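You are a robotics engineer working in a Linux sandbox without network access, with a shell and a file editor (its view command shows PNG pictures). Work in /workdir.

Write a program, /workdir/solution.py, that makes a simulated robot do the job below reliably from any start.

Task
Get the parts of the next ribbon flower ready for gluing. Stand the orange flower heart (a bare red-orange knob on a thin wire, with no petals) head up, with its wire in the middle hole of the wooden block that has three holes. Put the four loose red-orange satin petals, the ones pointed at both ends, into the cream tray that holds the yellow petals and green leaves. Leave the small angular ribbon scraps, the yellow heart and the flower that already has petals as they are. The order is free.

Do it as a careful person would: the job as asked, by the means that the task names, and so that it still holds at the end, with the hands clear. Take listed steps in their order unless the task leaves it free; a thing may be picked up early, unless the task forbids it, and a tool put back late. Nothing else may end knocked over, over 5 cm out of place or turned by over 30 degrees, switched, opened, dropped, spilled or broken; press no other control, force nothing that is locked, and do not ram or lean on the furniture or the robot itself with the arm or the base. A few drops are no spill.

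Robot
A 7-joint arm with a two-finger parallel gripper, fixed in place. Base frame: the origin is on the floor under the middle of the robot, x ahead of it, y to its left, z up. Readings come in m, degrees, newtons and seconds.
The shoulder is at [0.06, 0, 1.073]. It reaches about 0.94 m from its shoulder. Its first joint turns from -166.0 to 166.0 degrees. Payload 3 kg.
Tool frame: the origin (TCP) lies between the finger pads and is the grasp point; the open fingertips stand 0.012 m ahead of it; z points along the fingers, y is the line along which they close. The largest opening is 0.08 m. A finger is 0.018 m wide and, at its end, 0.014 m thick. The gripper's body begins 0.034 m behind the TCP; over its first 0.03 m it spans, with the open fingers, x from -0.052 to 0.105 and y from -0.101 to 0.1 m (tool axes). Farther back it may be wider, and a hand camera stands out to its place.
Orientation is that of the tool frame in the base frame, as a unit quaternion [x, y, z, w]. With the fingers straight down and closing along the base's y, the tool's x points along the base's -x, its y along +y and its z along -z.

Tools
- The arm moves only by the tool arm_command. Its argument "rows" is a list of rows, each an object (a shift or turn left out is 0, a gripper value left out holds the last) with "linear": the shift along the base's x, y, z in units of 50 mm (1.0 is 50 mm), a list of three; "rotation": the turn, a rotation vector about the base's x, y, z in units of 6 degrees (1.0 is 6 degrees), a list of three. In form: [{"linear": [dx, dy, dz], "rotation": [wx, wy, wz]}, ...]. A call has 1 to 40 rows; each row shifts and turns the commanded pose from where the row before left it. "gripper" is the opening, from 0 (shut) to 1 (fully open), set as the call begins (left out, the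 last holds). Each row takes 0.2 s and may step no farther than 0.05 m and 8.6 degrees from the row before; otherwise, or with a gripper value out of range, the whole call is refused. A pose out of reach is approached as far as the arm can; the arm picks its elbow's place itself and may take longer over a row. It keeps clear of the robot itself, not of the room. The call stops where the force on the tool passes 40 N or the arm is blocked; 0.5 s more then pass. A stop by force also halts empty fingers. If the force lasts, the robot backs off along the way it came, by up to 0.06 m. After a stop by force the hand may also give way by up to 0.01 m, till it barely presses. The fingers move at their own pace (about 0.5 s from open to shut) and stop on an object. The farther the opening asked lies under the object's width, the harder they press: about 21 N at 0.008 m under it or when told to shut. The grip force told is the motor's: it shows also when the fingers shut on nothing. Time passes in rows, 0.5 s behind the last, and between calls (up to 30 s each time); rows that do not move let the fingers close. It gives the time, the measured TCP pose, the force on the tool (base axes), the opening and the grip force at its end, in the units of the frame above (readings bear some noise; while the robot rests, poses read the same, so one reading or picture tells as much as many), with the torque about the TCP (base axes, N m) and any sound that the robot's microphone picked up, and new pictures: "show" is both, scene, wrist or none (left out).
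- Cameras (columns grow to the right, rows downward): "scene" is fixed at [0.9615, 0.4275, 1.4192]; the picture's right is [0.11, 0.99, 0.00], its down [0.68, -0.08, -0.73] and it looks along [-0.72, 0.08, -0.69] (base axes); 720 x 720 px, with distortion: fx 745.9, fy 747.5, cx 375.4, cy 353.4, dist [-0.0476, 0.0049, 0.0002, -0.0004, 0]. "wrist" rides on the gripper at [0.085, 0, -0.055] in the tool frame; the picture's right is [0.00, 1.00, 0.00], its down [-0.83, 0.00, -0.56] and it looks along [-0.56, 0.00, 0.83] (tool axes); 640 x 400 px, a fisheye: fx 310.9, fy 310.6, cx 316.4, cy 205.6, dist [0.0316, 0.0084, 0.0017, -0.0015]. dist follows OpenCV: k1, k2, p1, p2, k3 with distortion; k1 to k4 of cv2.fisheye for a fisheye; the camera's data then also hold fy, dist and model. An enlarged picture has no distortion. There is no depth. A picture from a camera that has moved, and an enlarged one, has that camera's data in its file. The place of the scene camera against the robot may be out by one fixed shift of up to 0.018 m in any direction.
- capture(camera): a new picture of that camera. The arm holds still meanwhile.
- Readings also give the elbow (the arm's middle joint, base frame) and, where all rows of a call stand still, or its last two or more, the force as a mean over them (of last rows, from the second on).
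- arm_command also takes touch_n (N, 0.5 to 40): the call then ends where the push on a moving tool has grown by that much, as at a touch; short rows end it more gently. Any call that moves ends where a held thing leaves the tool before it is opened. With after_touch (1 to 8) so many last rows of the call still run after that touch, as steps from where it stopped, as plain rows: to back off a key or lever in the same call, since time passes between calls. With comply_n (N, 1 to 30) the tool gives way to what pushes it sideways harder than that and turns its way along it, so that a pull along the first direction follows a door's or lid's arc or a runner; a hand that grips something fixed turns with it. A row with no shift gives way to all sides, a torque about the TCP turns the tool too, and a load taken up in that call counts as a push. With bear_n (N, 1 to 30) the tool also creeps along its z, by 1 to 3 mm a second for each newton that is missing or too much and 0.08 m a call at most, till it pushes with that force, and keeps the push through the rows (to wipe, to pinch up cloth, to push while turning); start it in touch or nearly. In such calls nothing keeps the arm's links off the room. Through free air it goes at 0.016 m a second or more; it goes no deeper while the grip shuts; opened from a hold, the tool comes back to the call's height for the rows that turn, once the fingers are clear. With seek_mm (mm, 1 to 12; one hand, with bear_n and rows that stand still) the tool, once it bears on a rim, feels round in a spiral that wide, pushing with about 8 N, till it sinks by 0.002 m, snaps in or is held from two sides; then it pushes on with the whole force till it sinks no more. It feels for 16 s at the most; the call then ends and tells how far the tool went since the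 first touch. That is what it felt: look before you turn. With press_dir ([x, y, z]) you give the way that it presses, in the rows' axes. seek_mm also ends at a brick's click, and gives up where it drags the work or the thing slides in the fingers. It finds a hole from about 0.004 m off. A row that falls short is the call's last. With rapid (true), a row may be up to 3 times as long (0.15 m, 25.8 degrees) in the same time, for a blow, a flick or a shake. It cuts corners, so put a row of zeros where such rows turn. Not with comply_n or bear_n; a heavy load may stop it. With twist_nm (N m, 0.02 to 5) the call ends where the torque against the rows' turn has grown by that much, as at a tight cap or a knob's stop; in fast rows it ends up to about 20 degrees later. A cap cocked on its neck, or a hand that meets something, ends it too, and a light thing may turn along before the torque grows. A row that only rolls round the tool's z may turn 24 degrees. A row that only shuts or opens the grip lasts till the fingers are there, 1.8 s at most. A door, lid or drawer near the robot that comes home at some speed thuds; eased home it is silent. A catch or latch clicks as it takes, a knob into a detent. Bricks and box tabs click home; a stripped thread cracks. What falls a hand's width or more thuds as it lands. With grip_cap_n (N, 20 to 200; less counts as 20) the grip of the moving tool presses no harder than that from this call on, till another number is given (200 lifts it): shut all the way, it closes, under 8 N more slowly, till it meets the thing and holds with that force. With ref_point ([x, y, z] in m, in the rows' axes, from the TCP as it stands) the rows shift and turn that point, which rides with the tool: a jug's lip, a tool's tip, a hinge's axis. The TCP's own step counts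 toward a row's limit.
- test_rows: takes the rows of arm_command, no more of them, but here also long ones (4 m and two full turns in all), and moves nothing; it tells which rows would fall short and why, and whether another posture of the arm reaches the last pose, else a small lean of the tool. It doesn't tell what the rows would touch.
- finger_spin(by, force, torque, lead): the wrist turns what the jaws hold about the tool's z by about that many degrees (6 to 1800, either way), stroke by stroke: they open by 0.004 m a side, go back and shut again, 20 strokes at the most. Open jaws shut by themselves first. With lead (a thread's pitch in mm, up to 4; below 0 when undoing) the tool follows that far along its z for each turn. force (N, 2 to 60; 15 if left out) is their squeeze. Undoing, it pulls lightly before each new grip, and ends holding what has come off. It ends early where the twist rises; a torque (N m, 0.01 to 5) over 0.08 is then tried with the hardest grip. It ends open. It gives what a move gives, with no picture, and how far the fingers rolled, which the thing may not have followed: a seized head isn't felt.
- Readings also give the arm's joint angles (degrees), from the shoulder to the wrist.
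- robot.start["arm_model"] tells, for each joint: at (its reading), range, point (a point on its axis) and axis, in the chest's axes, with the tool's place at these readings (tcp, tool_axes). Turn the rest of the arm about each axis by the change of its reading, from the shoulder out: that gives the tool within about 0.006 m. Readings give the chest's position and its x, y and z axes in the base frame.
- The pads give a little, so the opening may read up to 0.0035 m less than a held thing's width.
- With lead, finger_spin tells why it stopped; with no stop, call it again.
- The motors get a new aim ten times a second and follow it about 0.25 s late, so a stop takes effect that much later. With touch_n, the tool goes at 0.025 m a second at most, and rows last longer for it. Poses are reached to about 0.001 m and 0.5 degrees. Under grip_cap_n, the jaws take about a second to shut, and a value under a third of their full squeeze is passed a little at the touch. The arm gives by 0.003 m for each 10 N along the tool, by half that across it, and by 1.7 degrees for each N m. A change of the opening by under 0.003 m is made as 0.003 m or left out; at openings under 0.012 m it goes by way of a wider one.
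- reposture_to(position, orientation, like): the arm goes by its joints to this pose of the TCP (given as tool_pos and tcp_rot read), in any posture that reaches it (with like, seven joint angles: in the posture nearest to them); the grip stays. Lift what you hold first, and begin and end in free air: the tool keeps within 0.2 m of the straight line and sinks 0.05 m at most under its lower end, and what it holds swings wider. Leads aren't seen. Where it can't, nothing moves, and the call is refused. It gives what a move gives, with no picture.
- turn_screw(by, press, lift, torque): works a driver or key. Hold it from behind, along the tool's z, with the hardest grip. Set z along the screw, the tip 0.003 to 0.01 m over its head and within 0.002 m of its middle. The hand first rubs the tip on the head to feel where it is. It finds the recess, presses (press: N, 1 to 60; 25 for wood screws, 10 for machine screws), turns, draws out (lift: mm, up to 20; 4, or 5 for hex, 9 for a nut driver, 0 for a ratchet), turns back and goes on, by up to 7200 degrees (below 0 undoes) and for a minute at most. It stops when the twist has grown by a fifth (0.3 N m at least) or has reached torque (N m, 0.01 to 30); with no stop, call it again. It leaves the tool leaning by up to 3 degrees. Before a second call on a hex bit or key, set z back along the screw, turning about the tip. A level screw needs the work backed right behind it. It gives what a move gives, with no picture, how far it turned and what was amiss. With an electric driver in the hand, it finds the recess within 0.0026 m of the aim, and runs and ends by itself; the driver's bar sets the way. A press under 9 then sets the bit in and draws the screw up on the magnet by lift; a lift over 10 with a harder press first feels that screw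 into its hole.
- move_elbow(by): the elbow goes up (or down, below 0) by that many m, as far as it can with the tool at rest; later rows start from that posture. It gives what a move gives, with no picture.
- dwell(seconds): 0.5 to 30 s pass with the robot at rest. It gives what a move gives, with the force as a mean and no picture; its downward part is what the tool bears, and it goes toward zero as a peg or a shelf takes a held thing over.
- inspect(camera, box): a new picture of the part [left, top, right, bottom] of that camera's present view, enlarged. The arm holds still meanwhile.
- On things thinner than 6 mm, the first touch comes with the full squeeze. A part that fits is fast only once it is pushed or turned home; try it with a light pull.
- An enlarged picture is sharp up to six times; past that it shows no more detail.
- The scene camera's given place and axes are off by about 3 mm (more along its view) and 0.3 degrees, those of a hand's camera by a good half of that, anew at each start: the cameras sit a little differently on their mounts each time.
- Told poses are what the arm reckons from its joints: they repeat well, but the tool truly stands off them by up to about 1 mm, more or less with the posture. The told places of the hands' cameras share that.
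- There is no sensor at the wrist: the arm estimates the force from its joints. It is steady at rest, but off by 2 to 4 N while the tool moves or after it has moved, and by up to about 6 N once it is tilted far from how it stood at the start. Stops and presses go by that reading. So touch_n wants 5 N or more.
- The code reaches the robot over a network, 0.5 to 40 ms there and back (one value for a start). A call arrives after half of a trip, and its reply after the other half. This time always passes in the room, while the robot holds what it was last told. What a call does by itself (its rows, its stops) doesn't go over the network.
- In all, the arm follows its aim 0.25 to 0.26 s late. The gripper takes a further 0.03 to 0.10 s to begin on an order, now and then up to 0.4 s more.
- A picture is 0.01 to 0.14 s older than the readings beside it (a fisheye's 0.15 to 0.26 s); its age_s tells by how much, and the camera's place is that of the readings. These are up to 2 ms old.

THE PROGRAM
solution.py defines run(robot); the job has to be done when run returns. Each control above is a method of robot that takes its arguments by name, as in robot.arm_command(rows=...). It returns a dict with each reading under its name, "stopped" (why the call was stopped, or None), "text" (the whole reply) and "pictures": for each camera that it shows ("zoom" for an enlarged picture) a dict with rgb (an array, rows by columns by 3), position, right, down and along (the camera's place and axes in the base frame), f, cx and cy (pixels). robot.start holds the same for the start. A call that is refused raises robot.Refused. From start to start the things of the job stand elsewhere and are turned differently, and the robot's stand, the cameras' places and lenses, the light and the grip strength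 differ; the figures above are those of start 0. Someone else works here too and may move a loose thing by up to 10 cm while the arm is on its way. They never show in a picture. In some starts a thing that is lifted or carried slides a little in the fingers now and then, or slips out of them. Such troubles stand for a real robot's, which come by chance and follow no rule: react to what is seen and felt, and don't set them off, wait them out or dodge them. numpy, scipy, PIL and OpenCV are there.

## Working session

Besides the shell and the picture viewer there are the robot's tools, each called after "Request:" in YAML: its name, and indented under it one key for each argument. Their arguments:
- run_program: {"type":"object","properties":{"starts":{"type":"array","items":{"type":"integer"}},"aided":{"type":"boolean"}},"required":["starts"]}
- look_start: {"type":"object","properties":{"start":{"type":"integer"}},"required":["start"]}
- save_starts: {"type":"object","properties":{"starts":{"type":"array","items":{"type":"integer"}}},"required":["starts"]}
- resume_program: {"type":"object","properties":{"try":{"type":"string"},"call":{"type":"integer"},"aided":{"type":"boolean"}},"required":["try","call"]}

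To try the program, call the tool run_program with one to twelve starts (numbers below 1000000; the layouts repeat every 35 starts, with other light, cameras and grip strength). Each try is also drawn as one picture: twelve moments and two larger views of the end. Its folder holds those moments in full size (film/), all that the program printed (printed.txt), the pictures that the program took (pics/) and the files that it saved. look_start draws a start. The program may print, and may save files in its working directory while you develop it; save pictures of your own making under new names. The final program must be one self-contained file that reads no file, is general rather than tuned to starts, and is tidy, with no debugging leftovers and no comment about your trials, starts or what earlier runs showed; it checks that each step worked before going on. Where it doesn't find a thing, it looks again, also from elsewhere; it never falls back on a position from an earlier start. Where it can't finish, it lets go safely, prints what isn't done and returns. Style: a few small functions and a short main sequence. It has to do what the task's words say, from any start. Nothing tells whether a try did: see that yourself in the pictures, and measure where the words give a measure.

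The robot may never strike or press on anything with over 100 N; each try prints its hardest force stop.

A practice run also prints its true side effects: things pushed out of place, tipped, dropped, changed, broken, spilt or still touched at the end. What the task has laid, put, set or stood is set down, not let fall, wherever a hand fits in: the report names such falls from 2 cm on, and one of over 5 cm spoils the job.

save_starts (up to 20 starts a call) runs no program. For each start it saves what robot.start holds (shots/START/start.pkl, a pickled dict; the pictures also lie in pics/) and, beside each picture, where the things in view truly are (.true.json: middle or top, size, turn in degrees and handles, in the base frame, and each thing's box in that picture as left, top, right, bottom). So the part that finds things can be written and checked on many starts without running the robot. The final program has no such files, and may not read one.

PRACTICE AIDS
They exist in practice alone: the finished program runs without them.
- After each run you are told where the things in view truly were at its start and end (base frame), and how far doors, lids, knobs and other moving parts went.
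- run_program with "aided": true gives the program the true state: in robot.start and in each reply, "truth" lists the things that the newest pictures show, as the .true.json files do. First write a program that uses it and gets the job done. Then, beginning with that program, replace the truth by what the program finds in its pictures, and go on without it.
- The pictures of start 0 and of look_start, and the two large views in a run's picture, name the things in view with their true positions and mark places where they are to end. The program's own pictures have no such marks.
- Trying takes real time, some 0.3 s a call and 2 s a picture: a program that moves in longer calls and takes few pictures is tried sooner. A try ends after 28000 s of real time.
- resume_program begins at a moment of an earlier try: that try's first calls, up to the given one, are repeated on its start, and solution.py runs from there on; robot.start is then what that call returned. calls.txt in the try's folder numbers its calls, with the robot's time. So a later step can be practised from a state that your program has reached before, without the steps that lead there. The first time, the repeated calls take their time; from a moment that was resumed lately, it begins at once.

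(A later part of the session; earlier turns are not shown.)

```bash
cd /workdir && sed -n 1,480p solution.py
```

```text
"""Get the parts of a ribbon flower ready: four petals into the tray, the heart into the block.

Pictures are resampled on planes, so all finding is done in metres. The scene camera says
roughly where things are, the wrist camera measures them just before each grasp, and the
scene camera's enlarged picture guides the wire into the hole.
"""
import itertools
from collections import namedtuple

import cv2
import numpy as np
from scipy import ndimage
from scipy.spatial.transform import Rotation

TABLE = 0.76
BLOCK_TOP = TABLE + 0.05
TRAY_FLOOR, TRAY_TOP = TABLE + 0.004, TABLE + 0.016
CLUTTER_TOP = TABLE + 0.033             # no loose thing but the block is higher
TRAVEL = TABLE + 0.053                  # TCP height at which things are carried
UPRIGHT_REACH = 0.785                   # how far out the fingers still reach the table straight down
FULL_REACH = 0.92                       # beyond this nothing can be touched
BLOCK_HALF = (0.11, 0.04, 0.025)
TRAY_HALF = (0.085, 0.065, 0.008)
TRAY_WALL = 0.008
HOLE_PITCH, HOLE_DEPTH = 0.075, 0.038
WIRE = 0.172                            # from the middle of the heart's head to the wire's tip
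WIRE_RADIUS, HEAD_RADIUS = 0.0012, 0.012
PETALS = 4
FINGERTIP, FINGER_WIDTH, FINGER_THICK = 0.014, 0.018, 0.014
X, Y, UP = np.eye(3)

Petal = namedtuple("Petal", "centre axis points")
Heart = namedtuple("Heart", "head wire")        # wire: unit vector from head to tip


class Trouble(Exception):
    """A step did not work out; the caller looks again and retries."""


class Missing(Trouble):
    """A thing was not found, or is out of reach, even after looking round."""


# ---------------------------------------------------------------- geometry

def unit(v):
    return v / np.linalg.norm(v)


def level(v):
    """The horizontal part of a vector."""
    return v * (1, 1, 0)


def at_height(point, z):
    return np.array([point[0], point[1], z])


def turned(v, degrees, axis=UP):
    return Rotation.from_rotvec(axis * np.radians(degrees)).as_matrix() @ v


def frame(z, x):
    """The orientation with this z axis whose x axis is nearest to x."""
    z = unit(z)
    x = unit(x - z * (x @ z))
    return np.column_stack([x, np.cross(z, x), z])


def hand_down(x, lean=0):
    """Fingers down with the camera on side x; a positive lean points them away from that side."""
    return turned(frame(-UP, x), lean, np.cross(UP, unit(level(x))))


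def degrees_between(rot, other):
    return np.degrees(Rotation.from_matrix(rot @ other.T).magnitude())


def on_plane(eye, point, origin, normal):
    """Where the line of sight from eye through point meets a plane."""
    return eye + (point - eye) * ((origin - eye) @ normal) / ((point - eye) @ normal)


def near(point, places, distance):
    return any(np.linalg.norm(level(point - place)) < distance for place in places)


def grid(*axes):
    """All combinations of the values, one to a row."""
    return np.stack(np.meshgrid(*axes, indexing="ij"), -1).reshape(-1, len(axes))


def wire_points(heart, count=18):
    return heart.head + np.linspace(0, WIRE, count)[:, None] * heart.wire


def distance_to_heart(points, heart):
    return np.linalg.norm(level(points[..., None, :] - wire_points(heart)), axis=-1).min(-1)


class Box:
    """An upright box; its first axis is given, its second lies to the left of that."""

    def __init__(self, centre, axis, half):
        self.centre, self.half = np.array(centre), np.array(half)
        self.axes = frame(UP, axis).T

    def gap(self, points, dims=3):
        """Distance from the box, negative inside; with dims=2 as seen from above."""
        over = (np.abs((points - self.centre) @ self.axes.T) - self.half)[..., :dims]
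        return np.linalg.norm(np.maximum(over, 0), axis=-1) + np.minimum(over.max(-1), 0)


# ---------------------------------------------------------------- finding things in pictures

def project(pic, points):
    """Pixels of base-frame points."""
    local = (points - pic["position"]) @ np.array([pic["right"], pic["down"], pic["along"]]).T
    x, y, z = np.moveaxis(local, -1, 0)
    k = pic.get("dist", np.zeros(5))
    if pic.get("model") == "fisheye":
        r = np.hypot(x, y) + 1e-9
        angle = np.arctan2(r, z)
        scale = angle * np.polyval([*k[3::-1], 1], angle ** 2) / r
        u, v = x * scale, y * scale
    else:
        x, y = x / np.maximum(z, 1e-3), y / np.maximum(z, 1e-3)
        r2 = x * x + y * y
        scale = np.polyval([k[4], k[1], k[0], 1], np.minimum(r2, 1.5))
        u = x * scale + 2 * k[2] * x * y + k[3] * (r2 + 2 * x * x)
        v = y * scale + 2 * k[3] * x * y + k[2] * (r2 + 2 * y * y)
    return np.stack([pic["cx"] + pic["f"] * u, pic["cy"] + pic.get("fy", pic["f"]) * v], -1)


class View:
    """A picture resampled on a square of a plane (level unless axes are given), with colour masks."""

    def __init__(self, pic, centre, half, step, axes=(X, Y)):
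        self.eye, self.step, self.axes = pic["position"], step, np.array(axes)
        self.normal = np.cross(*self.axes)
        self.corner = centre - half * self.axes.sum(0)
        cells = np.arange(int(2 * half / step))
        self.points = self.corner + step * np.dstack(np.meshgrid(cells, cells)) @ self.axes
        pixels = project(pic, self.points).astype(np.float32)
        size = np.array(pic["rgb"].shape[1::-1])
        self.seen = ((pixels > 1) & (pixels < size - 2)).all(-1)
        rgb = cv2.remap(np.ascontiguousarray(pic["rgb"]), pixels[..., 0], pixels[..., 1],
                        cv2.INTER_LINEAR, borderMode=cv2.BORDER_REPLICATE).astype(np.float32) + 6
        self.bright = rgb.max(-1)
        self.warm = np.log(rgb[..., 0] / rgb[..., 1])
        self.gold = np.log(rgb[..., 1] / rgb[..., 2])
        self.red = self.seen & (self.warm > 0.7)
        self.green = self.seen & (self.warm < -0.35) & (self.gold > 0.1)
        self.yellow = self.seen & (self.gold > 0.75) & (np.abs(self.warm - 0.15) < 0.35)

    def at(self, image, points, outside=0, order=0):
        """The values of one of the view's images at base-frame points."""
        cells = np.moveaxis((points - self.corner) @ self.axes[::-1].T / self.step, -1, 0)
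        return ndimage.map_coordinates(image.astype(np.float32), cells, order=order, cval=outside)

    def disc(self, width):
        size = max(3, int(width / self.step) // 2 * 2 + 1)
        return cv2.getStructuringElement(cv2.MORPH_ELLIPSE, (size, size))

    def opened(self, mask, width):
        return cv2.morphologyEx(mask.astype(np.uint8), cv2.MORPH_OPEN, self.disc(width)) > 0

    def darkness(self, width):
        """How much darker than their surroundings marks narrower than width are, from 0 to 1."""
        smooth = cv2.GaussianBlur(self.bright, (0, 0), 0.7)
        return self.seen * (1 - smooth / cv2.morphologyEx(smooth, cv2.MORPH_CLOSE, self.disc(width)))

    def off_grey(self):
        """The two colour measures without the light's cast."""
        grey = self.seen & (np.abs(self.warm) < 0.3) & (np.abs(self.gold) < 0.3)
        if not grey.any():
            return self.warm, self.gold
        return self.warm - np.median(self.warm[grey]), self.gold - np.median(self.gold[grey])

    def things(self):
        """Whatever is too coloured or too dark to be bare table."""
        warm, gold = self.off_grey()
        dark = self.bright < 0.5 * np.median(self.bright[self.seen])
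        return self.seen & self.opened((np.hypot(warm, gold) > 0.3) | dark, 0.002)

    def room(self, mask):
        """An image of the distance from the mask."""
        return cv2.distanceTransform((~mask).astype(np.uint8), cv2.DIST_L2, 5).clip(0, 1e4) * self.step

    def blobs(self, mask, least, most):
        """The points of each connected patch whose area lies between least and most mm^2."""
        count, labels, stats, _ = cv2.connectedComponentsWithStats(mask.astype(np.uint8))
        areas = stats[:, cv2.CC_STAT_AREA] * (self.step * 1e3) ** 2
        return [self.points[labels == i] for i in range(1, count) if least < areas[i] < most]


def find_wood(view):
    """Middles of the wood-coloured patches that could be the block, the likeliest first."""
    warm, gold = view.off_grey()
    wood = view.opened(view.seen & (np.abs(warm - 0.22) < 0.14) & (np.abs(gold - 0.45) < 0.25), 0.015)
    patches = view.blobs(wood, 6e3, 6e4)
    return [p.mean(0) for p in sorted(patches, key=lambda p: abs(len(p) * view.step ** 2 - 0.027))]


def find_spots(view):
    """Middles of the small dark spots in wood."""
    dark = view.opened(view.darkness(0.012) > 0.33, 0.003)
    wood = cv2.medianBlur(np.uint8(view.gold > 0.17), int(0.008 / view.step) * 2 + 1)
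    spots = [p.mean(0) for p in view.blobs(dark, 7, 70) if np.ptp(p, axis=0).max() < 0.013]
    return [p for p in spots if view.at(wood, p[None])[0]]


def find_holes(view):
    """The block's three holes in their order, or None."""
    spots, best, least = find_spots(view), None, 0.005
    for first, last in itertools.combinations(spots, 2):
        spread = abs(np.linalg.norm(first - last) / 2 - HOLE_PITCH)
        if spread < least:
            for middle in spots:
                misfit = spread + np.linalg.norm(middle - (first + last) / 2)
                if misfit < least:
                    best, least = np.array([first, middle, last]), misfit
    return best


def find_tray(view):
    """The cream rectangle round the yellow petals and green leaves, or None."""
    kinds = [[p.mean(0) for p in view.blobs(mask, 120, 1800)] for mask in (view.green, view.yellow)]
    marks = np.array(kinds[0] + kinds[1]).reshape(-1, 3)
    close = np.linalg.norm(marks[:, None] - marks, axis=-1) < 0.11
    votes = close[:, :len(kinds[0])].sum(1) * close[:, len(kinds[0]):].sum(1)
    if not votes.any():
        return None
    warm, gold = view.off_grey()
    cream = np.where(view.seen & (np.abs(warm) < 0.12) & (np.abs(gold) < 0.27), gold, np.nan)
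    side = np.linspace(-0.8, 0.8, 9)
    outline = np.vstack([grid(side, [-1, 1]), grid([-1, 1], side)])
    inner, outer = (np.vstack([outline * TRAY_HALF[:2] + sign * depth * np.trunc(outline)
                               for depth in (0.002, 0.005, 0.009)]) for sign in (-1, 1))
    centre, angle = marks[close[votes.argmax()]].mean(0), 0
    for reach, swing, turns in ((0.04, 90, 37), (0.005, 5, 11)):
        centres = centre + grid(*[np.linspace(-reach, reach, 17)] * 2, [0])
        fits = []
        for a in angle + np.linspace(-swing, swing, turns):
            axes = np.array([turned(X, a), turned(Y, a)])
            inside, outside = (view.at(cream, centres[:, None] + p @ axes, np.nan) for p in (inner, outer))
            edge = np.nan_to_num(np.clip(inside - outside, -0.1, 0.1)).mean(1)
            fits.append((edge.max(), a, edge.argmax()))
        contrast, angle, index = max(fits)
        centre = centres[index]
    if contrast < 0.025:
        return None
    return Box(at_height(centre, TABLE + TRAY_HALF[2]), turned(X, angle), TRAY_HALF)


def outline_measures(points, step):
    """Middle, long axis, length, width and likeness to itself when turned half round, of a patch."""
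    centre = points.mean(0)
    axis = np.linalg.svd(points - centre, full_matrices=False)[2][0]
    local = (points - centre) @ np.array([axis, np.cross(UP, axis)]).T
    hull = cv2.convexHull(np.float32(local * 1e3))
    shared = cv2.intersectConvexConvex(hull, -hull)[0]
    length, width = np.ptp(local, axis=0) + step
    return centre, axis, length, width, shared / max(cv2.contourArea(hull), 1)


def find_petals(view, any_shape=False):
    """The red patches that are long and pointed alike at both ends, or as long and folded narrow."""
    petals = []
    for points in view.blobs(ndimage.binary_fill_holes(view.red), 90, 1300):
        centre, axis, length, width, likeness = outline_measures(points, view.step)
        flat, folded = width < 0.6 * length and likeness > 0.8, width < 0.38 * length and likeness > 0.65
        if any_shape or 0.031 < length < 0.054 and (flat or folded):
            petals.append(Petal(centre, axis, points))
    return petals


def trace_wire(view, dark, head, wire):
    """Fit the line of a wire to the dark ridge next to a first guess."""
    along = np.arange(0.018, 0.15, 0.002)
    for reach in (0.004, 0.0025):
        side = np.cross(view.normal, wire)
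        offsets = np.linspace(-reach, reach, 21)
        ridge = view.at(dark, head + along[:, None, None] * wire + offsets[:, None] * side, order=1)
        weights = np.maximum(ridge - 0.6 * ridge.max(1, keepdims=True), 0) + 1e-9
        line = np.column_stack([along, weights @ offsets / weights.sum(1)])[ridge.max(1) > 0.25]
        if len(line) < 8:
            break
        dx, dy, x, y = cv2.fitLine(np.float32(line * 5e3), cv2.DIST_WELSCH, 1, 0.01, 1e-4).ravel()
        head, wire = head + side * (y - x * dy / dx) / 5e3, unit(wire + side * dy / dx)
    return head, wire


def find_heart(view, guess=None, swing=25):
    """The bare red knob with a straight dark wire, or None; a guess narrows the search."""
    dark = view.darkness(0.007)
    evidence = np.where(view.seen, np.minimum(dark / 0.35, 1) * (dark > 0.12), np.nan)
    evidence[view.yellow | view.red] = -1.5
    along, offsets = np.arange(0.022, 0.15, 0.003), np.arange(-0.014, 0.0141, 0.001)
    if guess is None:
        wires = np.array([turned(view.axes[0], a, view.normal) for a in np.arange(0, 360, 0.75)])
    else:
        ahead = unit(guess.wire - view.normal * (guess.wire @ view.normal))
        wires = np.array([turned(ahead, a, view.normal) for a in np.arange(-swing, swing, 0.5)])
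    sides = np.cross(view.normal, wires)
    rays = (offsets[:, None, None, None] * sides[:, None] + along[:, None] * wires[:, None])
    best, top = None, 0.42
    for points in view.blobs(view.opened(view.red, 0.009), 220, 1700):
        middle = points.mean(0)
        if guess is not None and np.linalg.norm(middle - guess.head) > 0.07:
            continue
        halves = np.array_split(view.at(evidence, middle + rays, np.nan), 2, axis=-1)
        upper, lower = (np.nansum(h, -1).clip(0) / np.isfinite(h).sum(-1).clip(8) for h in halves)
        score = np.sqrt(upper * lower) - max(0, len(points) * view.step ** 2 - 9e-4) * 300
        if score.max() > top:
            top = score.max()
            i, j = np.unravel_index(score.argmax(), score.shape)
            best = points, middle + offsets[i] * sides[j], wires[j]
    if best is None:
        return None
    head, wire = trace_wire(view, dark, *best[1:])
    knob = best[0] - head
    knob = knob[np.abs(knob @ np.cross(view.normal, wire)) < HEAD_RADIUS]
    return Heart(head + wire * np.mean(knob @ wire), wire) if len(knob) else None


def find_tip(view, heart):
    """Where the dark line of the wire ends, or None."""
    along = np.arange(WIRE - 0.03, WIRE + 0.02, 0.0002)
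    points = heart.head + along[:, None] * heart.wire
    dark = view.at(view.darkness(0.005), points, order=1)
    shade = np.median(dark[:50])
    gone = np.convolve(dark < 0.5 * shade, np.ones(8), "valid") == 8
    return points[gone.argmax()] if shade > 0.2 and gone.any() else None


# ---------------------------------------------------------------- the arm

# Balls (x, y, z, radius in the tool frame) that cover the hand with its camera and wrist.
HAND = np.array([(0, y, -0.063, 0.031) for y in np.linspace(-0.075, 0.075, 7)]
                + [(0.085, 0, -0.058, 0.025), (0.05, 0, -0.09, 0.02), (-0.034, 0, -0.06, 0.025),
                   (0, 0, -0.135, 0.07), (0, 0, -0.19, 0.05), (0, 0, -0.243, 0.048)])
FINGERS = np.array([(0, y, 0, FINGERTIP) for y in (-0.016, 0, 0.016)])


def hover(pos, rot):
    """Where the hand waits, drawn back along its fingers, before it goes down to a pose."""
    return pos + rot[:, 2] / rot[2, 2] * max(TRAVEL - pos[2], 0.038)


def finger_marks(opening, ahead=FINGERTIP):
    """Points that cover both fingertips, in the tool frame."""
    across = opening / 2 + np.linspace(0, FINGER_THICK, 5)
    return grid(np.linspace(-0.5, 0.5, 5) * FINGER_WIDTH, np.r_[-across, across], [ahead])


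class Joints:
    """Forward and inverse kinematics from the arm model that the robot gives."""

    def __init__(self, start):
        model, chest = start["arm_model"], np.array(start["chest position"])
        self.zero = np.radians(model["at"])
        self.low, self.high = np.radians(np.array(model["range"]) + (7, -7)).T
        self.low[3] = np.radians(36)            # short of a stretched elbow
        self.points, self.tcp = model["point"] + chest, model["tcp"] + chest
        self.axes = np.array([unit(np.array(axis)) for axis in model["axis"]])
        self.rot = Rotation.from_matrix(np.transpose(model["tool_axes"])).as_matrix()

    def forward(self, q):
        """The TCP, the tool's orientation, and each joint's point and axis."""
        turns = Rotation.from_rotvec(self.axes * (q - self.zero)[:, None]).as_matrix()
        rot, shift, points, axes = np.eye(3), np.zeros(3), [], []
        for point, axis, turn in zip(self.points, self.axes, turns):
            points.append(rot @ point + shift)
            axes.append(rot @ axis)
            rot = rot @ turn
            shift = points[-1] - rot @ point
        return rot @ self.tcp + shift, rot @ self.rot, np.array(points), np.array(axes)

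    def inverse(self, pos, rot, q):
        """Joint angles near q, with the elbow up, that reach the pose; or None."""
        for count in range(40):
            now, now_rot, points, axes = self.forward(q)
            error = np.r_[pos - now, 0.3 * cv2.Rodrigues(rot @ now_rot.T)[0].ravel()]
            size = np.linalg.norm(error)
            if size < 5e-4:
                return q
            jacobian = np.vstack([np.cross(axes, now - points).T, 0.3 * axes.T])
            inverse = jacobian.T @ np.linalg.inv(jacobian @ jacobian.T + 1e-4 * np.eye(6))
            change = inverse @ error * min(1, 0.1 / size)
            if count < 15:
                change -= (np.eye(7) - inverse @ jacobian)[:, 2] * 0.5 * q[2]
            q = np.clip(q + change * min(1, 0.4 / np.abs(change).max()), self.low, self.high)
        return None

    def seed(self, pos, rot):
        """Rough joint angles for a pose, from which inverse finds the usual posture."""
        out = unit(level(pos - self.points[0]))
        left = np.cross(UP, out)
        bearing = np.arctan2(out[1], out[0])
        if rot[2, 2] > -0.6:
            return np.array([bearing, 0.4, 0, 2.3, np.copysign(1.6, rot[:, 2] @ left), 1.5, 0])
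        roll = np.arctan2(rot[:, 0] @ left, -rot[:, 0] @ out)
        middle = (self.low[6] + self.high[6]) / 2
        return np.array([bearing, 0.5, 0, 1.7, 0, 1, (roll - middle + np.pi) % (2 * np.pi) + middle - np.pi])

    def balls(self, q, extra):
        """Middles and radii of balls that cover forearm and hand, and of extra ones in the tool frame."""
        pos, rot, points, axes = self.forward(q)
        tool = np.vstack([HAND, extra])
        forearm = np.vstack([np.linspace(points[3], points[5], 7),
                             points[5] + 0.06 * axes[5], points[5] - 0.06 * axes[5]])
        return np.vstack([forearm, pos + tool[:, :3] @ rot.T]), np.r_[[0.062] * len(forearm), tool[:, 3]]


class Arm:
    """Collision-checked moves, the gripper and the cameras."""

    def __init__(self, robot):
        self.robot, self.joints = robot, Joints(robot.start)
        self.read(robot.start)
        self.aim = self.home = self.pos, self.rot
        self.obstacles = {}
        self.held = None                        # the heart in the tool frame, while it is held
        self.taken_from = None                  # the pose at which the held thing was picked up
        self.scene = robot.start["pictures"]["scene"]
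        self.scene_shift, self.wrist_shift = np.zeros(3), np.zeros(3)

    def read(self, reply):
        self.pos = np.array(reply["tool_pos"])
        self.rot = Rotation.from_quat(reply["tcp_rot"]).as_matrix()
        self.q = np.radians(reply["joint angles"])
        self.opening = reply["grip_width"]

    def command(self, rows, **options):
        """Run rows, with a slow and light grip; False if they were stopped."""
        for first in range(0, len(rows), 40):
            reply = self.robot.arm_command(rows=rows[first:first + 40], grip_cap_n=20, **options)
            self.read(reply)
            if reply["stopped"]:
                self.aim = self.pos, self.rot
                return False
        return True

    def follow(self, poses, **options):
        """Move through poses, one to a row unless they lie too far apart; False if stopped."""
        rows = []
        for pos, rot in poses:
            turn = Rotation.from_matrix(rot @ self.aim[1].T).as_rotvec(degrees=True)
            shift = pos - self.aim[0]
            parts = int(max(np.linalg.norm(shift) / 0.04, np.linalg.norm(turn) / 7)) + 1
            rows += [{"linear": list(shift / parts / 0.05), "rotation": list(turn / parts / 6)}] * parts
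            self.aim = pos, rot
        return self.command(rows + [{}], **options)

    def straight(self, pos, rot=None, step=0.02, **options):
        """Move in a straight line, step metres to a row; False if stopped."""
        start, start_rot = self.aim
        turn = Rotation.from_matrix((start_rot if rot is None else rot) @ start_rot.T).as_rotvec()
        count = int(max(np.linalg.norm(pos - start) / step, np.linalg.norm(turn) / 0.08)) + 1
        return self.follow([(start + (pos - start) * t, Rotation.from_rotvec(turn * t).as_matrix() @ start_rot)
                            for t in np.arange(1, count + 1) / count], **options)

    def settle(self, pos, rot):
        """Go to a nearby pose and take out what the tool is measured to be off."""
        for _ in range(3):
            if np.linalg.norm(pos - self.pos) > 0.0005 or degrees_between(rot, self.rot) > 0.4:
                self.aim = self.pos, self.rot
                self.straight(pos, rot)

    def rise(self, z=TRAVEL):
        if self.aim[0][2] < z - 0.003:
            self.straight(at_height(self.aim[0], z), step=0.012)

    def grip(self, opening):
        return self.command([{}] * 2, gripper=opening / 0.08)

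    def release(self, opening):
        """Open little by little at first, so that nothing springs out."""
        for eased in self.opening + np.array([0.0035, 0.007, 0.0105]):
```

```bash
cd /workdir && sed -n 480,900p solution.py
```

```text
        for eased in self.opening + np.array([0.0035, 0.007, 0.0105]):
            if eased < opening - 0.003:
                self.grip(eased)
        self.grip(opening)
        self.held = self.taken_from = None

    def clear(self, q, working=False, floor=CLUTTER_TOP):
        """Whether a posture is clear of everything; when working, fingers and load may touch."""
        extra = FINGERS[:0] if working else FINGERS
        if self.held and not working:
            extra = np.vstack([extra, np.column_stack([wire_points(self.held), [HEAD_RADIUS] + [0.004] * 17])])
        middles, radii = self.joints.balls(q, extra)
        return (middles[:, 2] - radii).min() > floor and all((box.gap(middles) > radii).all()
                                                             for box in self.obstacles.values())

    def posture(self, pos, rot, **limits):
        """Joint angles that reach a pose clear of everything, or None."""
        q = self.joints.inverse(pos, rot, self.joints.seed(pos, rot))
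        return q if q is not None and abs(q[2]) < 0.35 and self.clear(q, **limits) else None

    def can_work_at(self, pos, rot, floor=CLUTTER_TOP):
        """Whether a low pose, and the hover over it, can be reached."""
        return (self.posture(pos, rot, working=True, floor=floor) is not None
                and self.posture(hover(pos, rot), rot) is not None)

    def lower_to(self, pos, rot):
        """Come down from the hover; False if something is met on the way."""
        self.settle(hover(pos, rot), rot)
        return self.straight(self.aim[0] + pos - self.pos, step=0.004, touch_n=7) or self.pos[2] < pos[2] + 0.003

    def route(self, corners, rot, goal):
        """Poses along a path of four corners, turning on its middle leg; None if it is not clear."""
        poses, q = [], self.q
        for leg, (start, end) in enumerate(zip(corners, corners[1:])):
            swing = np.abs(goal - self.q).max() if leg == 1 else 0
            count = int(max(np.linalg.norm(end - start) / 0.025, swing / 0.07) + 0.99)
            for t in np.arange(1, count + 1) / count:
                between = self.q + (goal - self.q) * np.clip(leg - 1 + t, 0, 1)
                poses.append((start + (end - start) * t, self.joints.forward(between)[1]))
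                q = self.joints.inverse(*poses[-1], between)
                leaving = np.linalg.norm(poses[-1][0] - corners[0]) < 0.03 and end[2] > start[2]
                if q is None or not (leaving or self.clear(q)):
                    return None
        return poses + [(corners[-1], rot)]

    def travel(self, pos, rot):
        """Go to a pose in free air by the lowest clear route."""
        goal, start = self.posture(pos, rot), self.aim[0]
        if goal is None:
            raise Trouble("a pose is out of reach")
        heights = [None, min(start[2], pos[2]), *(TABLE + np.arange(0.08, 0.33, 0.06))]
        for height, shares in itertools.product(heights, ((0, 1), (0.45, 1), (0, 0.55), (0.3, 0.7))):
            vias = [self.drawn_in(start + (pos - start) * share) for share in shares]
            poses = self.route([start, *(at_height(p, height or p[2]) for p in vias), pos], rot, goal)
            if poses is not None:
                break
        else:
            raise Trouble("there is no clear route")
        if self.follow(poses) and 0.005 < np.linalg.norm(pos - self.pos) < 0.03:
            self.command([{}] * 3)
            self.settle(pos, rot)
        if np.linalg.norm(pos - self.pos) > 0.005 or degrees_between(rot, self.rot) > 4:
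            self.aim = self.pos, self.rot
            raise Trouble("a move fell short")

    def wrist_picture(self):
        pic = self.robot.capture(camera="wrist")["pictures"]["wrist"]
        return {**pic, "position": pic["position"] + self.rot @ self.wrist_shift}

    def scene_picture(self, centre=None, half=None):
        """The scene camera's whole view, or its part within half metres of centre enlarged."""
        if centre is None:
            pic = self.robot.capture(camera="scene")["pictures"]["scene"]
        else:
            size = np.array(self.scene["rgb"].shape[1::-1])
            reach = min(half * self.scene["f"] / np.linalg.norm(centre - self.scene["position"]), size.min() / 2)
            middle = np.clip(project(self.scene, centre - self.scene_shift), reach, size - reach)
            box = [int(edge) for edge in np.r_[middle - reach, middle + reach]]
            pic = self.robot.inspect(camera="scene", box=box)["pictures"]["zoom"]
        return {**pic, "position": pic["position"] + self.scene_shift}

    def drawn_in(self, point):
        """The point, moved toward the robot if it lies beyond the reach of the upright hand."""
        out = level(point - self.joints.points[0])
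        return point - out * max(0, 1 - (UPRIGHT_REACH - 0.01) / np.linalg.norm(out))

    def look_at(self, point, height, sides=None):
        """A wrist picture with point ahead of the fingers, from height above it."""
        if sides is None:
            inward = unit(level(self.joints.points[0] - point))
            sides = [turned(inward, a) for a in (0, 35, -35, 70, -70)]
        for lean, side in itertools.product((0, 15, 30, 45), sides):
            rot = hand_down(side, lean)
            sight = rot @ (-0.45, 0, 1)
            pos = point + sight * height / sight[2] - rot @ (0.085, 0, -0.055)
            pos[2] = max(pos[2], TRAVEL)
            if self.posture(pos, rot) is not None:
                self.travel(pos, rot)
                return self.wrist_picture()
        raise Trouble("a place cannot be looked at")


# ---------------------------------------------------------------- looking round

# Room kept free for the tilted lamp that overhangs the table behind the block: middle and half size.
LAMP = {"lamp's high side": ((-0.107, 0.372, 0.525), (0.105, 0.105, 0.195)),
        "lamp's low side": ((-0.29, 0.372, 0.495), (0.2, 0.11, 0.225))}


class Bench:
    """What is known of the table; every entry comes from this run's pictures."""

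    def __init__(self, arm):
        self.arm = arm
        self.block = self.holes = self.tray = self.heart = None
        self.leads = []                         # where loose petals were seen last
        self.placed = 0                         # how many have been laid in the tray

    def table_view(self, z, step):
        """The scene camera's view of everything in reach, with the arm out of the way."""
        arm = self.arm
        if np.linalg.norm(arm.pos - arm.home[0]) > 0.01:
            arm.travel(*arm.home)
        centre = on_plane(arm.scene["position"], arm.scene["position"] + arm.scene["along"], UP * z, UP)
        view = View(arm.scene_picture(), centre, 0.7, step)
        view.red &= np.linalg.norm(view.points - arm.joints.points[0], axis=-1) < 1.03
        return view

    def sweep(self, z, step):
        """Wrist views that together cover the table before the robot."""
        shoulder = self.arm.joints.points[0]
        ahead = unit(level(self.arm.scene["position"] + self.arm.scene["along"] - shoulder))
        for reach, swing in itertools.product((0.62, 0.78, 0.46), (0, -22, 22)):
            place = at_height(shoulder + reach * turned(ahead, swing), z)
            try:
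                yield View(self.arm.look_at(place, 0.28), place, 0.25, step)
            except Trouble:
                continue

    def note_block(self, holes):
        """Keep the block's place, with its second axis pointing away from the robot."""
        axis = holes[2] - holes[0]
        axis *= np.sign(np.cross(UP, axis) @ (holes[1] - self.arm.joints.points[0]))
        self.holes, self.block = holes, Box(at_height(holes[1], TABLE + BLOCK_HALF[2]), axis, BLOCK_HALF)
        self.arm.obstacles["block"] = Box(self.block.centre, axis, np.add(BLOCK_HALF, 0.004))
        for name, (offset, half) in LAMP.items():
            self.arm.obstacles.setdefault(name, Box(self.block.centre + offset @ self.block.axes, axis, half))

    def scene_holes(self, about, half=0.14):
        place = at_height(about, BLOCK_TOP)
        return find_holes(View(self.arm.scene_picture(place, half), place, half + 0.02, 0.0004))

    def wrist_holes(self, end):
        """The holes as the wrist camera sees them from one end of the block, and the tool's x and y."""
        hole, axis = self.holes[1], self.block.axes[0]
        sides = [turned(end * axis, a) for a in (0, 20, -20, 40, -40)]
        for height in (0.2, 0.27):
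            spots = find_holes(View(self.arm.look_at(hole + 0.015 * end * axis, height, sides), hole, 0.2, 0.0004))
            if spots is not None:
                self.note_block(spots)
                return spots if (spots[2] - spots[0]) @ axis > 0 else spots[::-1], self.arm.rot[:, :2]
        raise Trouble("the block's holes are not to be seen")

    def locate_block(self):
        """Find the block, and use its holes to true up both cameras."""
        arm = self.arm
        found = (self.scene_holes(p) for p in find_wood(self.table_view(TABLE + 0.03, 0.003))[:4])
        swept = (find_holes(view) for view in self.sweep(BLOCK_TOP, 0.0005))
        holes = next((h for h in itertools.chain(found, swept) if h is not None), None)
        if holes is None:
            raise Trouble("the block is not to be seen")
        self.note_block(holes)
        arm.wrist_shift = np.zeros(3)
        (first, first_axes), (second, second_axes) = self.wrist_holes(1), self.wrist_holes(-1)
        shift = np.linalg.lstsq(first_axes - second_axes, (second - first).mean(0), rcond=None)[0]
        if np.linalg.norm(shift) > 0.007:
            raise Trouble("the block has moved")
        arm.wrist_shift = np.r_[shift, 0]
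        holes = (first + second + (first_axes + second_axes) @ shift) / 2
        self.note_block(holes)
        arm.travel(*arm.home)
        self.true_up_scene(holes)

    def true_up_scene(self, holes):
        """Shift the scene camera so that its lines of sight meet the holes where they are."""
        arm = self.arm
        spots = self.scene_holes(holes[1])
        if spots is None:
            raise Trouble("the scene camera does not show the holes")
        spots = spots if (spots[2] - spots[0]) @ (holes[2] - holes[0]) > 0 else spots[::-1]
        eye = arm.scene["position"] + arm.scene_shift
        across = [np.eye(3) - np.outer(ray, ray) for ray in (unit(spot - eye) for spot in spots)]
        shift = arm.scene_shift + np.linalg.solve(sum(across) + 0.003 * np.eye(3),
                                                  sum(a @ (hole - eye) for a, hole in zip(across, holes)))
        if np.linalg.norm(shift) > 0.035:
            raise Trouble("the block has moved")
        arm.scene_shift = shift
        for name in LAMP:
            arm.obstacles[name].centre += (holes - spots).mean(0)

    def survey(self):
        """Rough places of the tray, the heart and the loose petals from the scene camera."""
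        view = self.table_view(TABLE + 0.01, 0.00125)
        self.tray, self.heart, self.leads = find_tray(view), find_heart(view), []
        rest = [on_plane(view.eye, p.mean(0), UP * (TABLE + 0.002), UP) for p in view.blobs(view.red, 60, 2500)]
        while rest:
            middle = np.mean([p for p in rest if np.linalg.norm(p - rest[0]) < 0.13], axis=0)
            rest = [p for p in rest if np.linalg.norm(p - rest[0]) >= 0.13]
            close = View(self.arm.scene_picture(middle, 0.12), middle, 0.15, 0.0004)
            self.leads += [p.centre for p in self.loose_petals(close) if not near(p.centre, self.leads, 0.01)]

    def loose_petals(self, view):
        """The petals about the robot that lie outside the tray; the heart's head is none."""
        return [p for p in find_petals(view) if near(p.centre, self.arm.joints.points[:1], FULL_REACH)
                and not (self.heart and near(p.centre, [self.heart.head], 0.022))
                and not (self.tray and self.tray.gap(p.centre, 2) < -TRAY_WALL)]

    def room_in(self, view):
        """A function that gives how far points are from all that the fingers must not touch."""
        image = view.room(view.things() & (view.room(view.red) > 0.002) | ~view.seen)
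        spots = view.points[::4, ::4]
        fixed = np.min([box.gap(spots, 2) for box in filter(None, (self.block, self.tray))], axis=0)
        if self.heart:
            fixed = np.minimum(fixed, np.linalg.norm(level(spots - self.heart.head), axis=-1) - 1.5 * HEAD_RADIUS)
        image = np.minimum(image, np.kron(fixed, np.ones((4, 4)))[:len(image), :len(image)])
        return lambda points: view.at(image, points)

    def look_at_tray(self):
        """Measure the tray from above; gives the view of its floor."""
        for attempt in range(3):
            if attempt == 1:
                self.survey()
            if attempt == 2:
                self.tray = next(filter(None, map(find_tray, self.sweep(TABLE + 0.01, 0.001))), None)
            for _ in range(2 if self.tray else 0):
                aimed = self.tray.centre
                pic = self.arm.look_at(aimed, 0.22)
                self.tray = find_tray(View(pic, at_height(aimed, TABLE + 0.013), 0.22, 0.0008))
                if self.tray is None:
                    break
                if np.linalg.norm(self.tray.centre - aimed) < 0.025:
                    return View(pic, at_height(self.tray.centre, TRAY_FLOOR + 0.002), 0.12, 0.0005)
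        raise Missing("the tray is not to be seen")


# ---------------------------------------------------------------- the petals

PETAL_MARGIN, PETAL_RELEASE = 0.006, 0.022      # of the opening over a petal's width; the opening to let go


def petals_in_tray(view, tray):
    """How many red petals lie on the tray's floor; touching ones are told by their area."""
    reds = view.blobs(view.seen & (view.warm > 0.55), 60, 3000)
    patches = [p for p in reds if tray.gap(p.mean(0), 2) < -TRAY_WALL]
    return sum(int(np.ceil(len(p) * view.step ** 2 / 430e-6)) for p in patches)


def find_loose_petals(bench):
    """A close view and the loose petals in it; looks further and further round for them."""
    for attempt in range(3):
        if attempt == 1:
            bench.survey()
        if attempt == 2:
            swept = (bench.loose_petals(view) for view in bench.sweep(TABLE + 0.002, 0.0005))
            bench.leads = [p.centre for p in next(filter(None, swept), [])]
        while bench.leads:
            group = [p for p in bench.leads if np.linalg.norm(p - bench.leads[0]) < 0.1]
            bench.leads = [p for p in bench.leads if np.linalg.norm(p - bench.leads[0]) >= 0.1]
            middle = bench.arm.drawn_in(np.mean(group, axis=0))
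            view = View(bench.arm.look_at(middle, 0.16), middle, 0.17, 0.0004)
            petals = bench.loose_petals(view)
            if petals:
                bench.leads += [p.centre for p in petals]
                return view, petals
    raise Missing("no loose petal is to be seen")


def pinch_place(petal, rot):
    """The TCP and the width for a pinch across a petal."""
    x, y = ((petal.points - petal.centre) @ rot).T[:2]
    y = y[np.abs(x) < FINGER_WIDTH / 2 + 0.002]
    return at_height(petal.centre + rot[:, 1] * (y.min() + y.max()) / 2, TABLE + FINGERTIP), np.ptp(y)


def plan_pinch(bench, view, petals):
    """The petal that is easiest to pinch from straight above and the hand's orientation, or None."""
    room, reds, options = bench.room_in(view), view.room(view.red), []
    for petal, twist in itertools.product(petals, (0, 12, -12, 180, 192, 168)):
        rot = hand_down(turned(petal.axis, twist))
        pos, width = pinch_place(petal, rot)
        marks = pos + finger_marks(width + PETAL_MARGIN) @ rot.T
        if room(marks).min() > 0.003 and bench.arm.can_work_at(pos, rot):
            cost = (abs(twist % 180 > 0) + 4 * np.mean(view.at(reds, marks, 1) < 0.001)
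                    + 700 * max(0, 0.006 - room(marks).min()) + degrees_between(rot, bench.arm.rot) / 400)
            options.append((cost, petal, rot))
    return min(options, key=lambda option: option[0])[1:] if options else None


def plan_press(bench, petal, room):
    """The most upright pose with the shut fingertips on the petal and clear of all else, or None."""
    out, across = unit(level(petal.centre - bench.arm.joints.points[0])), np.cross(UP, petal.axis)
    turns = [hand_down(side) for side in (across, -across)]
    turns += [hand_down(turned(out, a), -lean) for lean in range(4, 29, 4) for a in (0, 25, -25)]
    for aside, rot, along in itertools.product((0, 0.004, -0.004), turns, (0, 0.008, -0.008)):
        edge = rot @ (-FINGER_WIDTH / 2 * (rot[2, 2] > -0.999), 0, FINGERTIP)
        pos = at_height(petal.centre + along * petal.axis + aside * across, TABLE - 0.001) - edge
        marks = pos + np.vstack([finger_marks(0), finger_marks(0.004, -0.003)]) @ rot.T
        if room(marks).min() > 0.002 and bench.arm.can_work_at(pos, rot, TRAY_TOP + 0.006):
            return pos, rot, marks
    return None


def plan_slide(bench, view, petal):
    """A pose that presses on the petal and a shift to where it can be pinched, or None."""
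    room = bench.room_in(view)
    press = plan_press(bench, petal, room)
    if press is None:
        return None
    pos, rot, marks = press
    others = view.red & (np.linalg.norm(view.points - petal.centre, axis=-1) > 0.028)
    reds, upright = view.room(others), hand_down(petal.axis)
    place, width = pinch_place(petal, upright)
    fingers = place + finger_marks(width + PETAL_MARGIN) @ upright.T
    swept = np.vstack([marks, petal.points[::60]])
    shifts = grid(*[np.arange(-0.13, 0.131, 0.005)] * 2, [0])
    reach = np.linalg.norm(level(place + shifts - bench.arm.joints.points[0]), axis=1)
    shifts = shifts[(reach < UPRIGHT_REACH) & (room(fingers + shifts[:, None]).min(1) > 0.007)]
    ways = swept + (shifts[:, None] * np.linspace(0.1, 1, 10)[:, None])[:, :, None]
    least = room(ways).min((1, 2))
    cost = (np.linalg.norm(shifts, axis=1) + 3 * np.maximum(0, 0.012 - room(fingers + shifts[:, None]).min(1))
            + 5 * np.maximum(0, 0.006 - least) + (least < 0.002)
            + 0.3 * (view.at(reds, ways, 1) < 0.003).mean((1, 2)))
    for i in np.argsort(cost)[:200]:
        if (least[i] > 0.002 and bench.arm.can_work_at(pos + shifts[i], rot, TRAY_TOP + 0.006)
                and any(bench.arm.can_work_at(place + shifts[i], turned(upright, a)) for a in (0, 180))):
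            return pos, rot, shifts[i]
    return None


def hover_over_petal(bench, petal, pos, rot):
    """Go to the hover over a pose, and see there that the petal still lies in its place."""
    bench.arm.travel(hover(pos, rot), rot)
    view = View(bench.arm.wrist_picture(), petal.centre, 0.06, 0.0003)
    for now in find_petals(view, any_shape=True):
        if np.linalg.norm(now.centre - petal.centre) < 0.006 and abs(now.axis @ petal.axis) > 0.9:
            return now
    raise Trouble("the petal is no longer where it was")


def slide_petal(bench, view, petals):
    """Drag a petal that is too far away or hemmed in to where it can be pinched."""
    arm = bench.arm
    for petal in sorted(petals, key=lambda p: np.linalg.norm(p.centre - arm.joints.points[0])):
        plan = plan_slide(bench, view, petal)
        if plan:
            break
    else:
        raise Missing("no petal can be reached where it lies")
    pos, rot, shift = plan
    arm.grip(0)
    hover_over_petal(bench, petal, pos, rot)
    if not arm.lower_to(pos, rot):
        raise Trouble("the fingers did not get down to the petal")
    arm.straight(arm.aim[0] + shift, step=0.004, touch_n=12)
    arm.rise()
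    arm.grip(PETAL_RELEASE)
    bench.leads = [p + shift * (np.linalg.norm(p - petal.centre) < 0.01) for p in bench.leads]


def holds_petal(arm):
    """Whether some red shows in the gap between the fingertips."""
    between = arm.pos + arm.rot[:, 2] * (FINGERTIP - 0.003)
    view = View(arm.wrist_picture(), between, 0.025, 0.0005, arm.rot[:, :2].T)
    gap = between + grid(np.linspace(-0.02, 0.012, 33), np.linspace(-0.005, 0.005, 21), [0]) @ arm.rot.T
    share = view.at(view.warm > 0.35, gap).mean()
    return share > 0.05


def pick_petal(bench):
    """Pinch a loose petal, after sliding it if need be; gives its outline in the tool frame."""
    arm = bench.arm
    for _ in range(4):
        view, petals = find_loose_petals(bench)
        plan = plan_pinch(bench, view, petals)
        if plan:
            break
        slide_petal(bench, view, petals)
    else:
        raise Trouble("the petal does not come within reach")
    petal, rot = plan
    pos, width = pinch_place(petal, rot)
    arm.grip(width + PETAL_MARGIN)
    petal = hover_over_petal(bench, petal, pos, rot)
    pos, width = pinch_place(petal, rot)
    if width + PETAL_MARGIN > arm.opening + 0.002:
        arm.grip(width + PETAL_MARGIN + 0.001)
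    if not arm.lower_to(pos - UP * 0.002, rot):
        raise Trouble("a finger did not get down to the table")
    arm.grip(width / 2)
    arm.taken_from = pos + UP * 0.002, rot
    arm.rise()
    if not holds_petal(arm):
        raise Trouble("the petal was not caught")
    bench.leads = [p for p in bench.leads if np.linalg.norm(p - petal.centre) > 0.015]
    return (petal.points[::40] - pos) @ rot


def plan_spot(bench, view, outline):
    """The pose that lays the held petal on the freest part of the tray, the fingers clear of the others."""
    arm, tray, options = bench.arm, bench.tray, []
    others, reds = view.room(view.yellow | view.green), view.room(view.red)
    spots = grid(np.arange(-0.06, 0.061, 0.004), np.arange(-0.04, 0.041, 0.004), [0]) @ tray.axes
    spots += at_height(tray.centre, TRAY_FLOOR + FINGERTIP + 0.004)
    for angle in range(0, 360, 15):
        rot = hand_down(turned(tray.axes[0], angle))
        cover, marks = (spots[:, None] + p @ rot.T for p in (outline, finger_marks(PETAL_RELEASE)))
        fits = (tray.gap(cover, 2).max(1) < -TRAY_WALL - 0.004) & (tray.gap(marks, 2).max(1) < -TRAY_WALL - 0.003)
        if bench.heart:
            fits[fits] = distance_to_heart(marks[fits], bench.heart).min(1) > 0.012
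        cost = (np.clip(1 - view.at(others, cover) / 0.004, 0, 1).mean(1)
                + 8 * np.clip(1 - view.at(reds, cover) / 0.007, 0, 1).mean(1)
```

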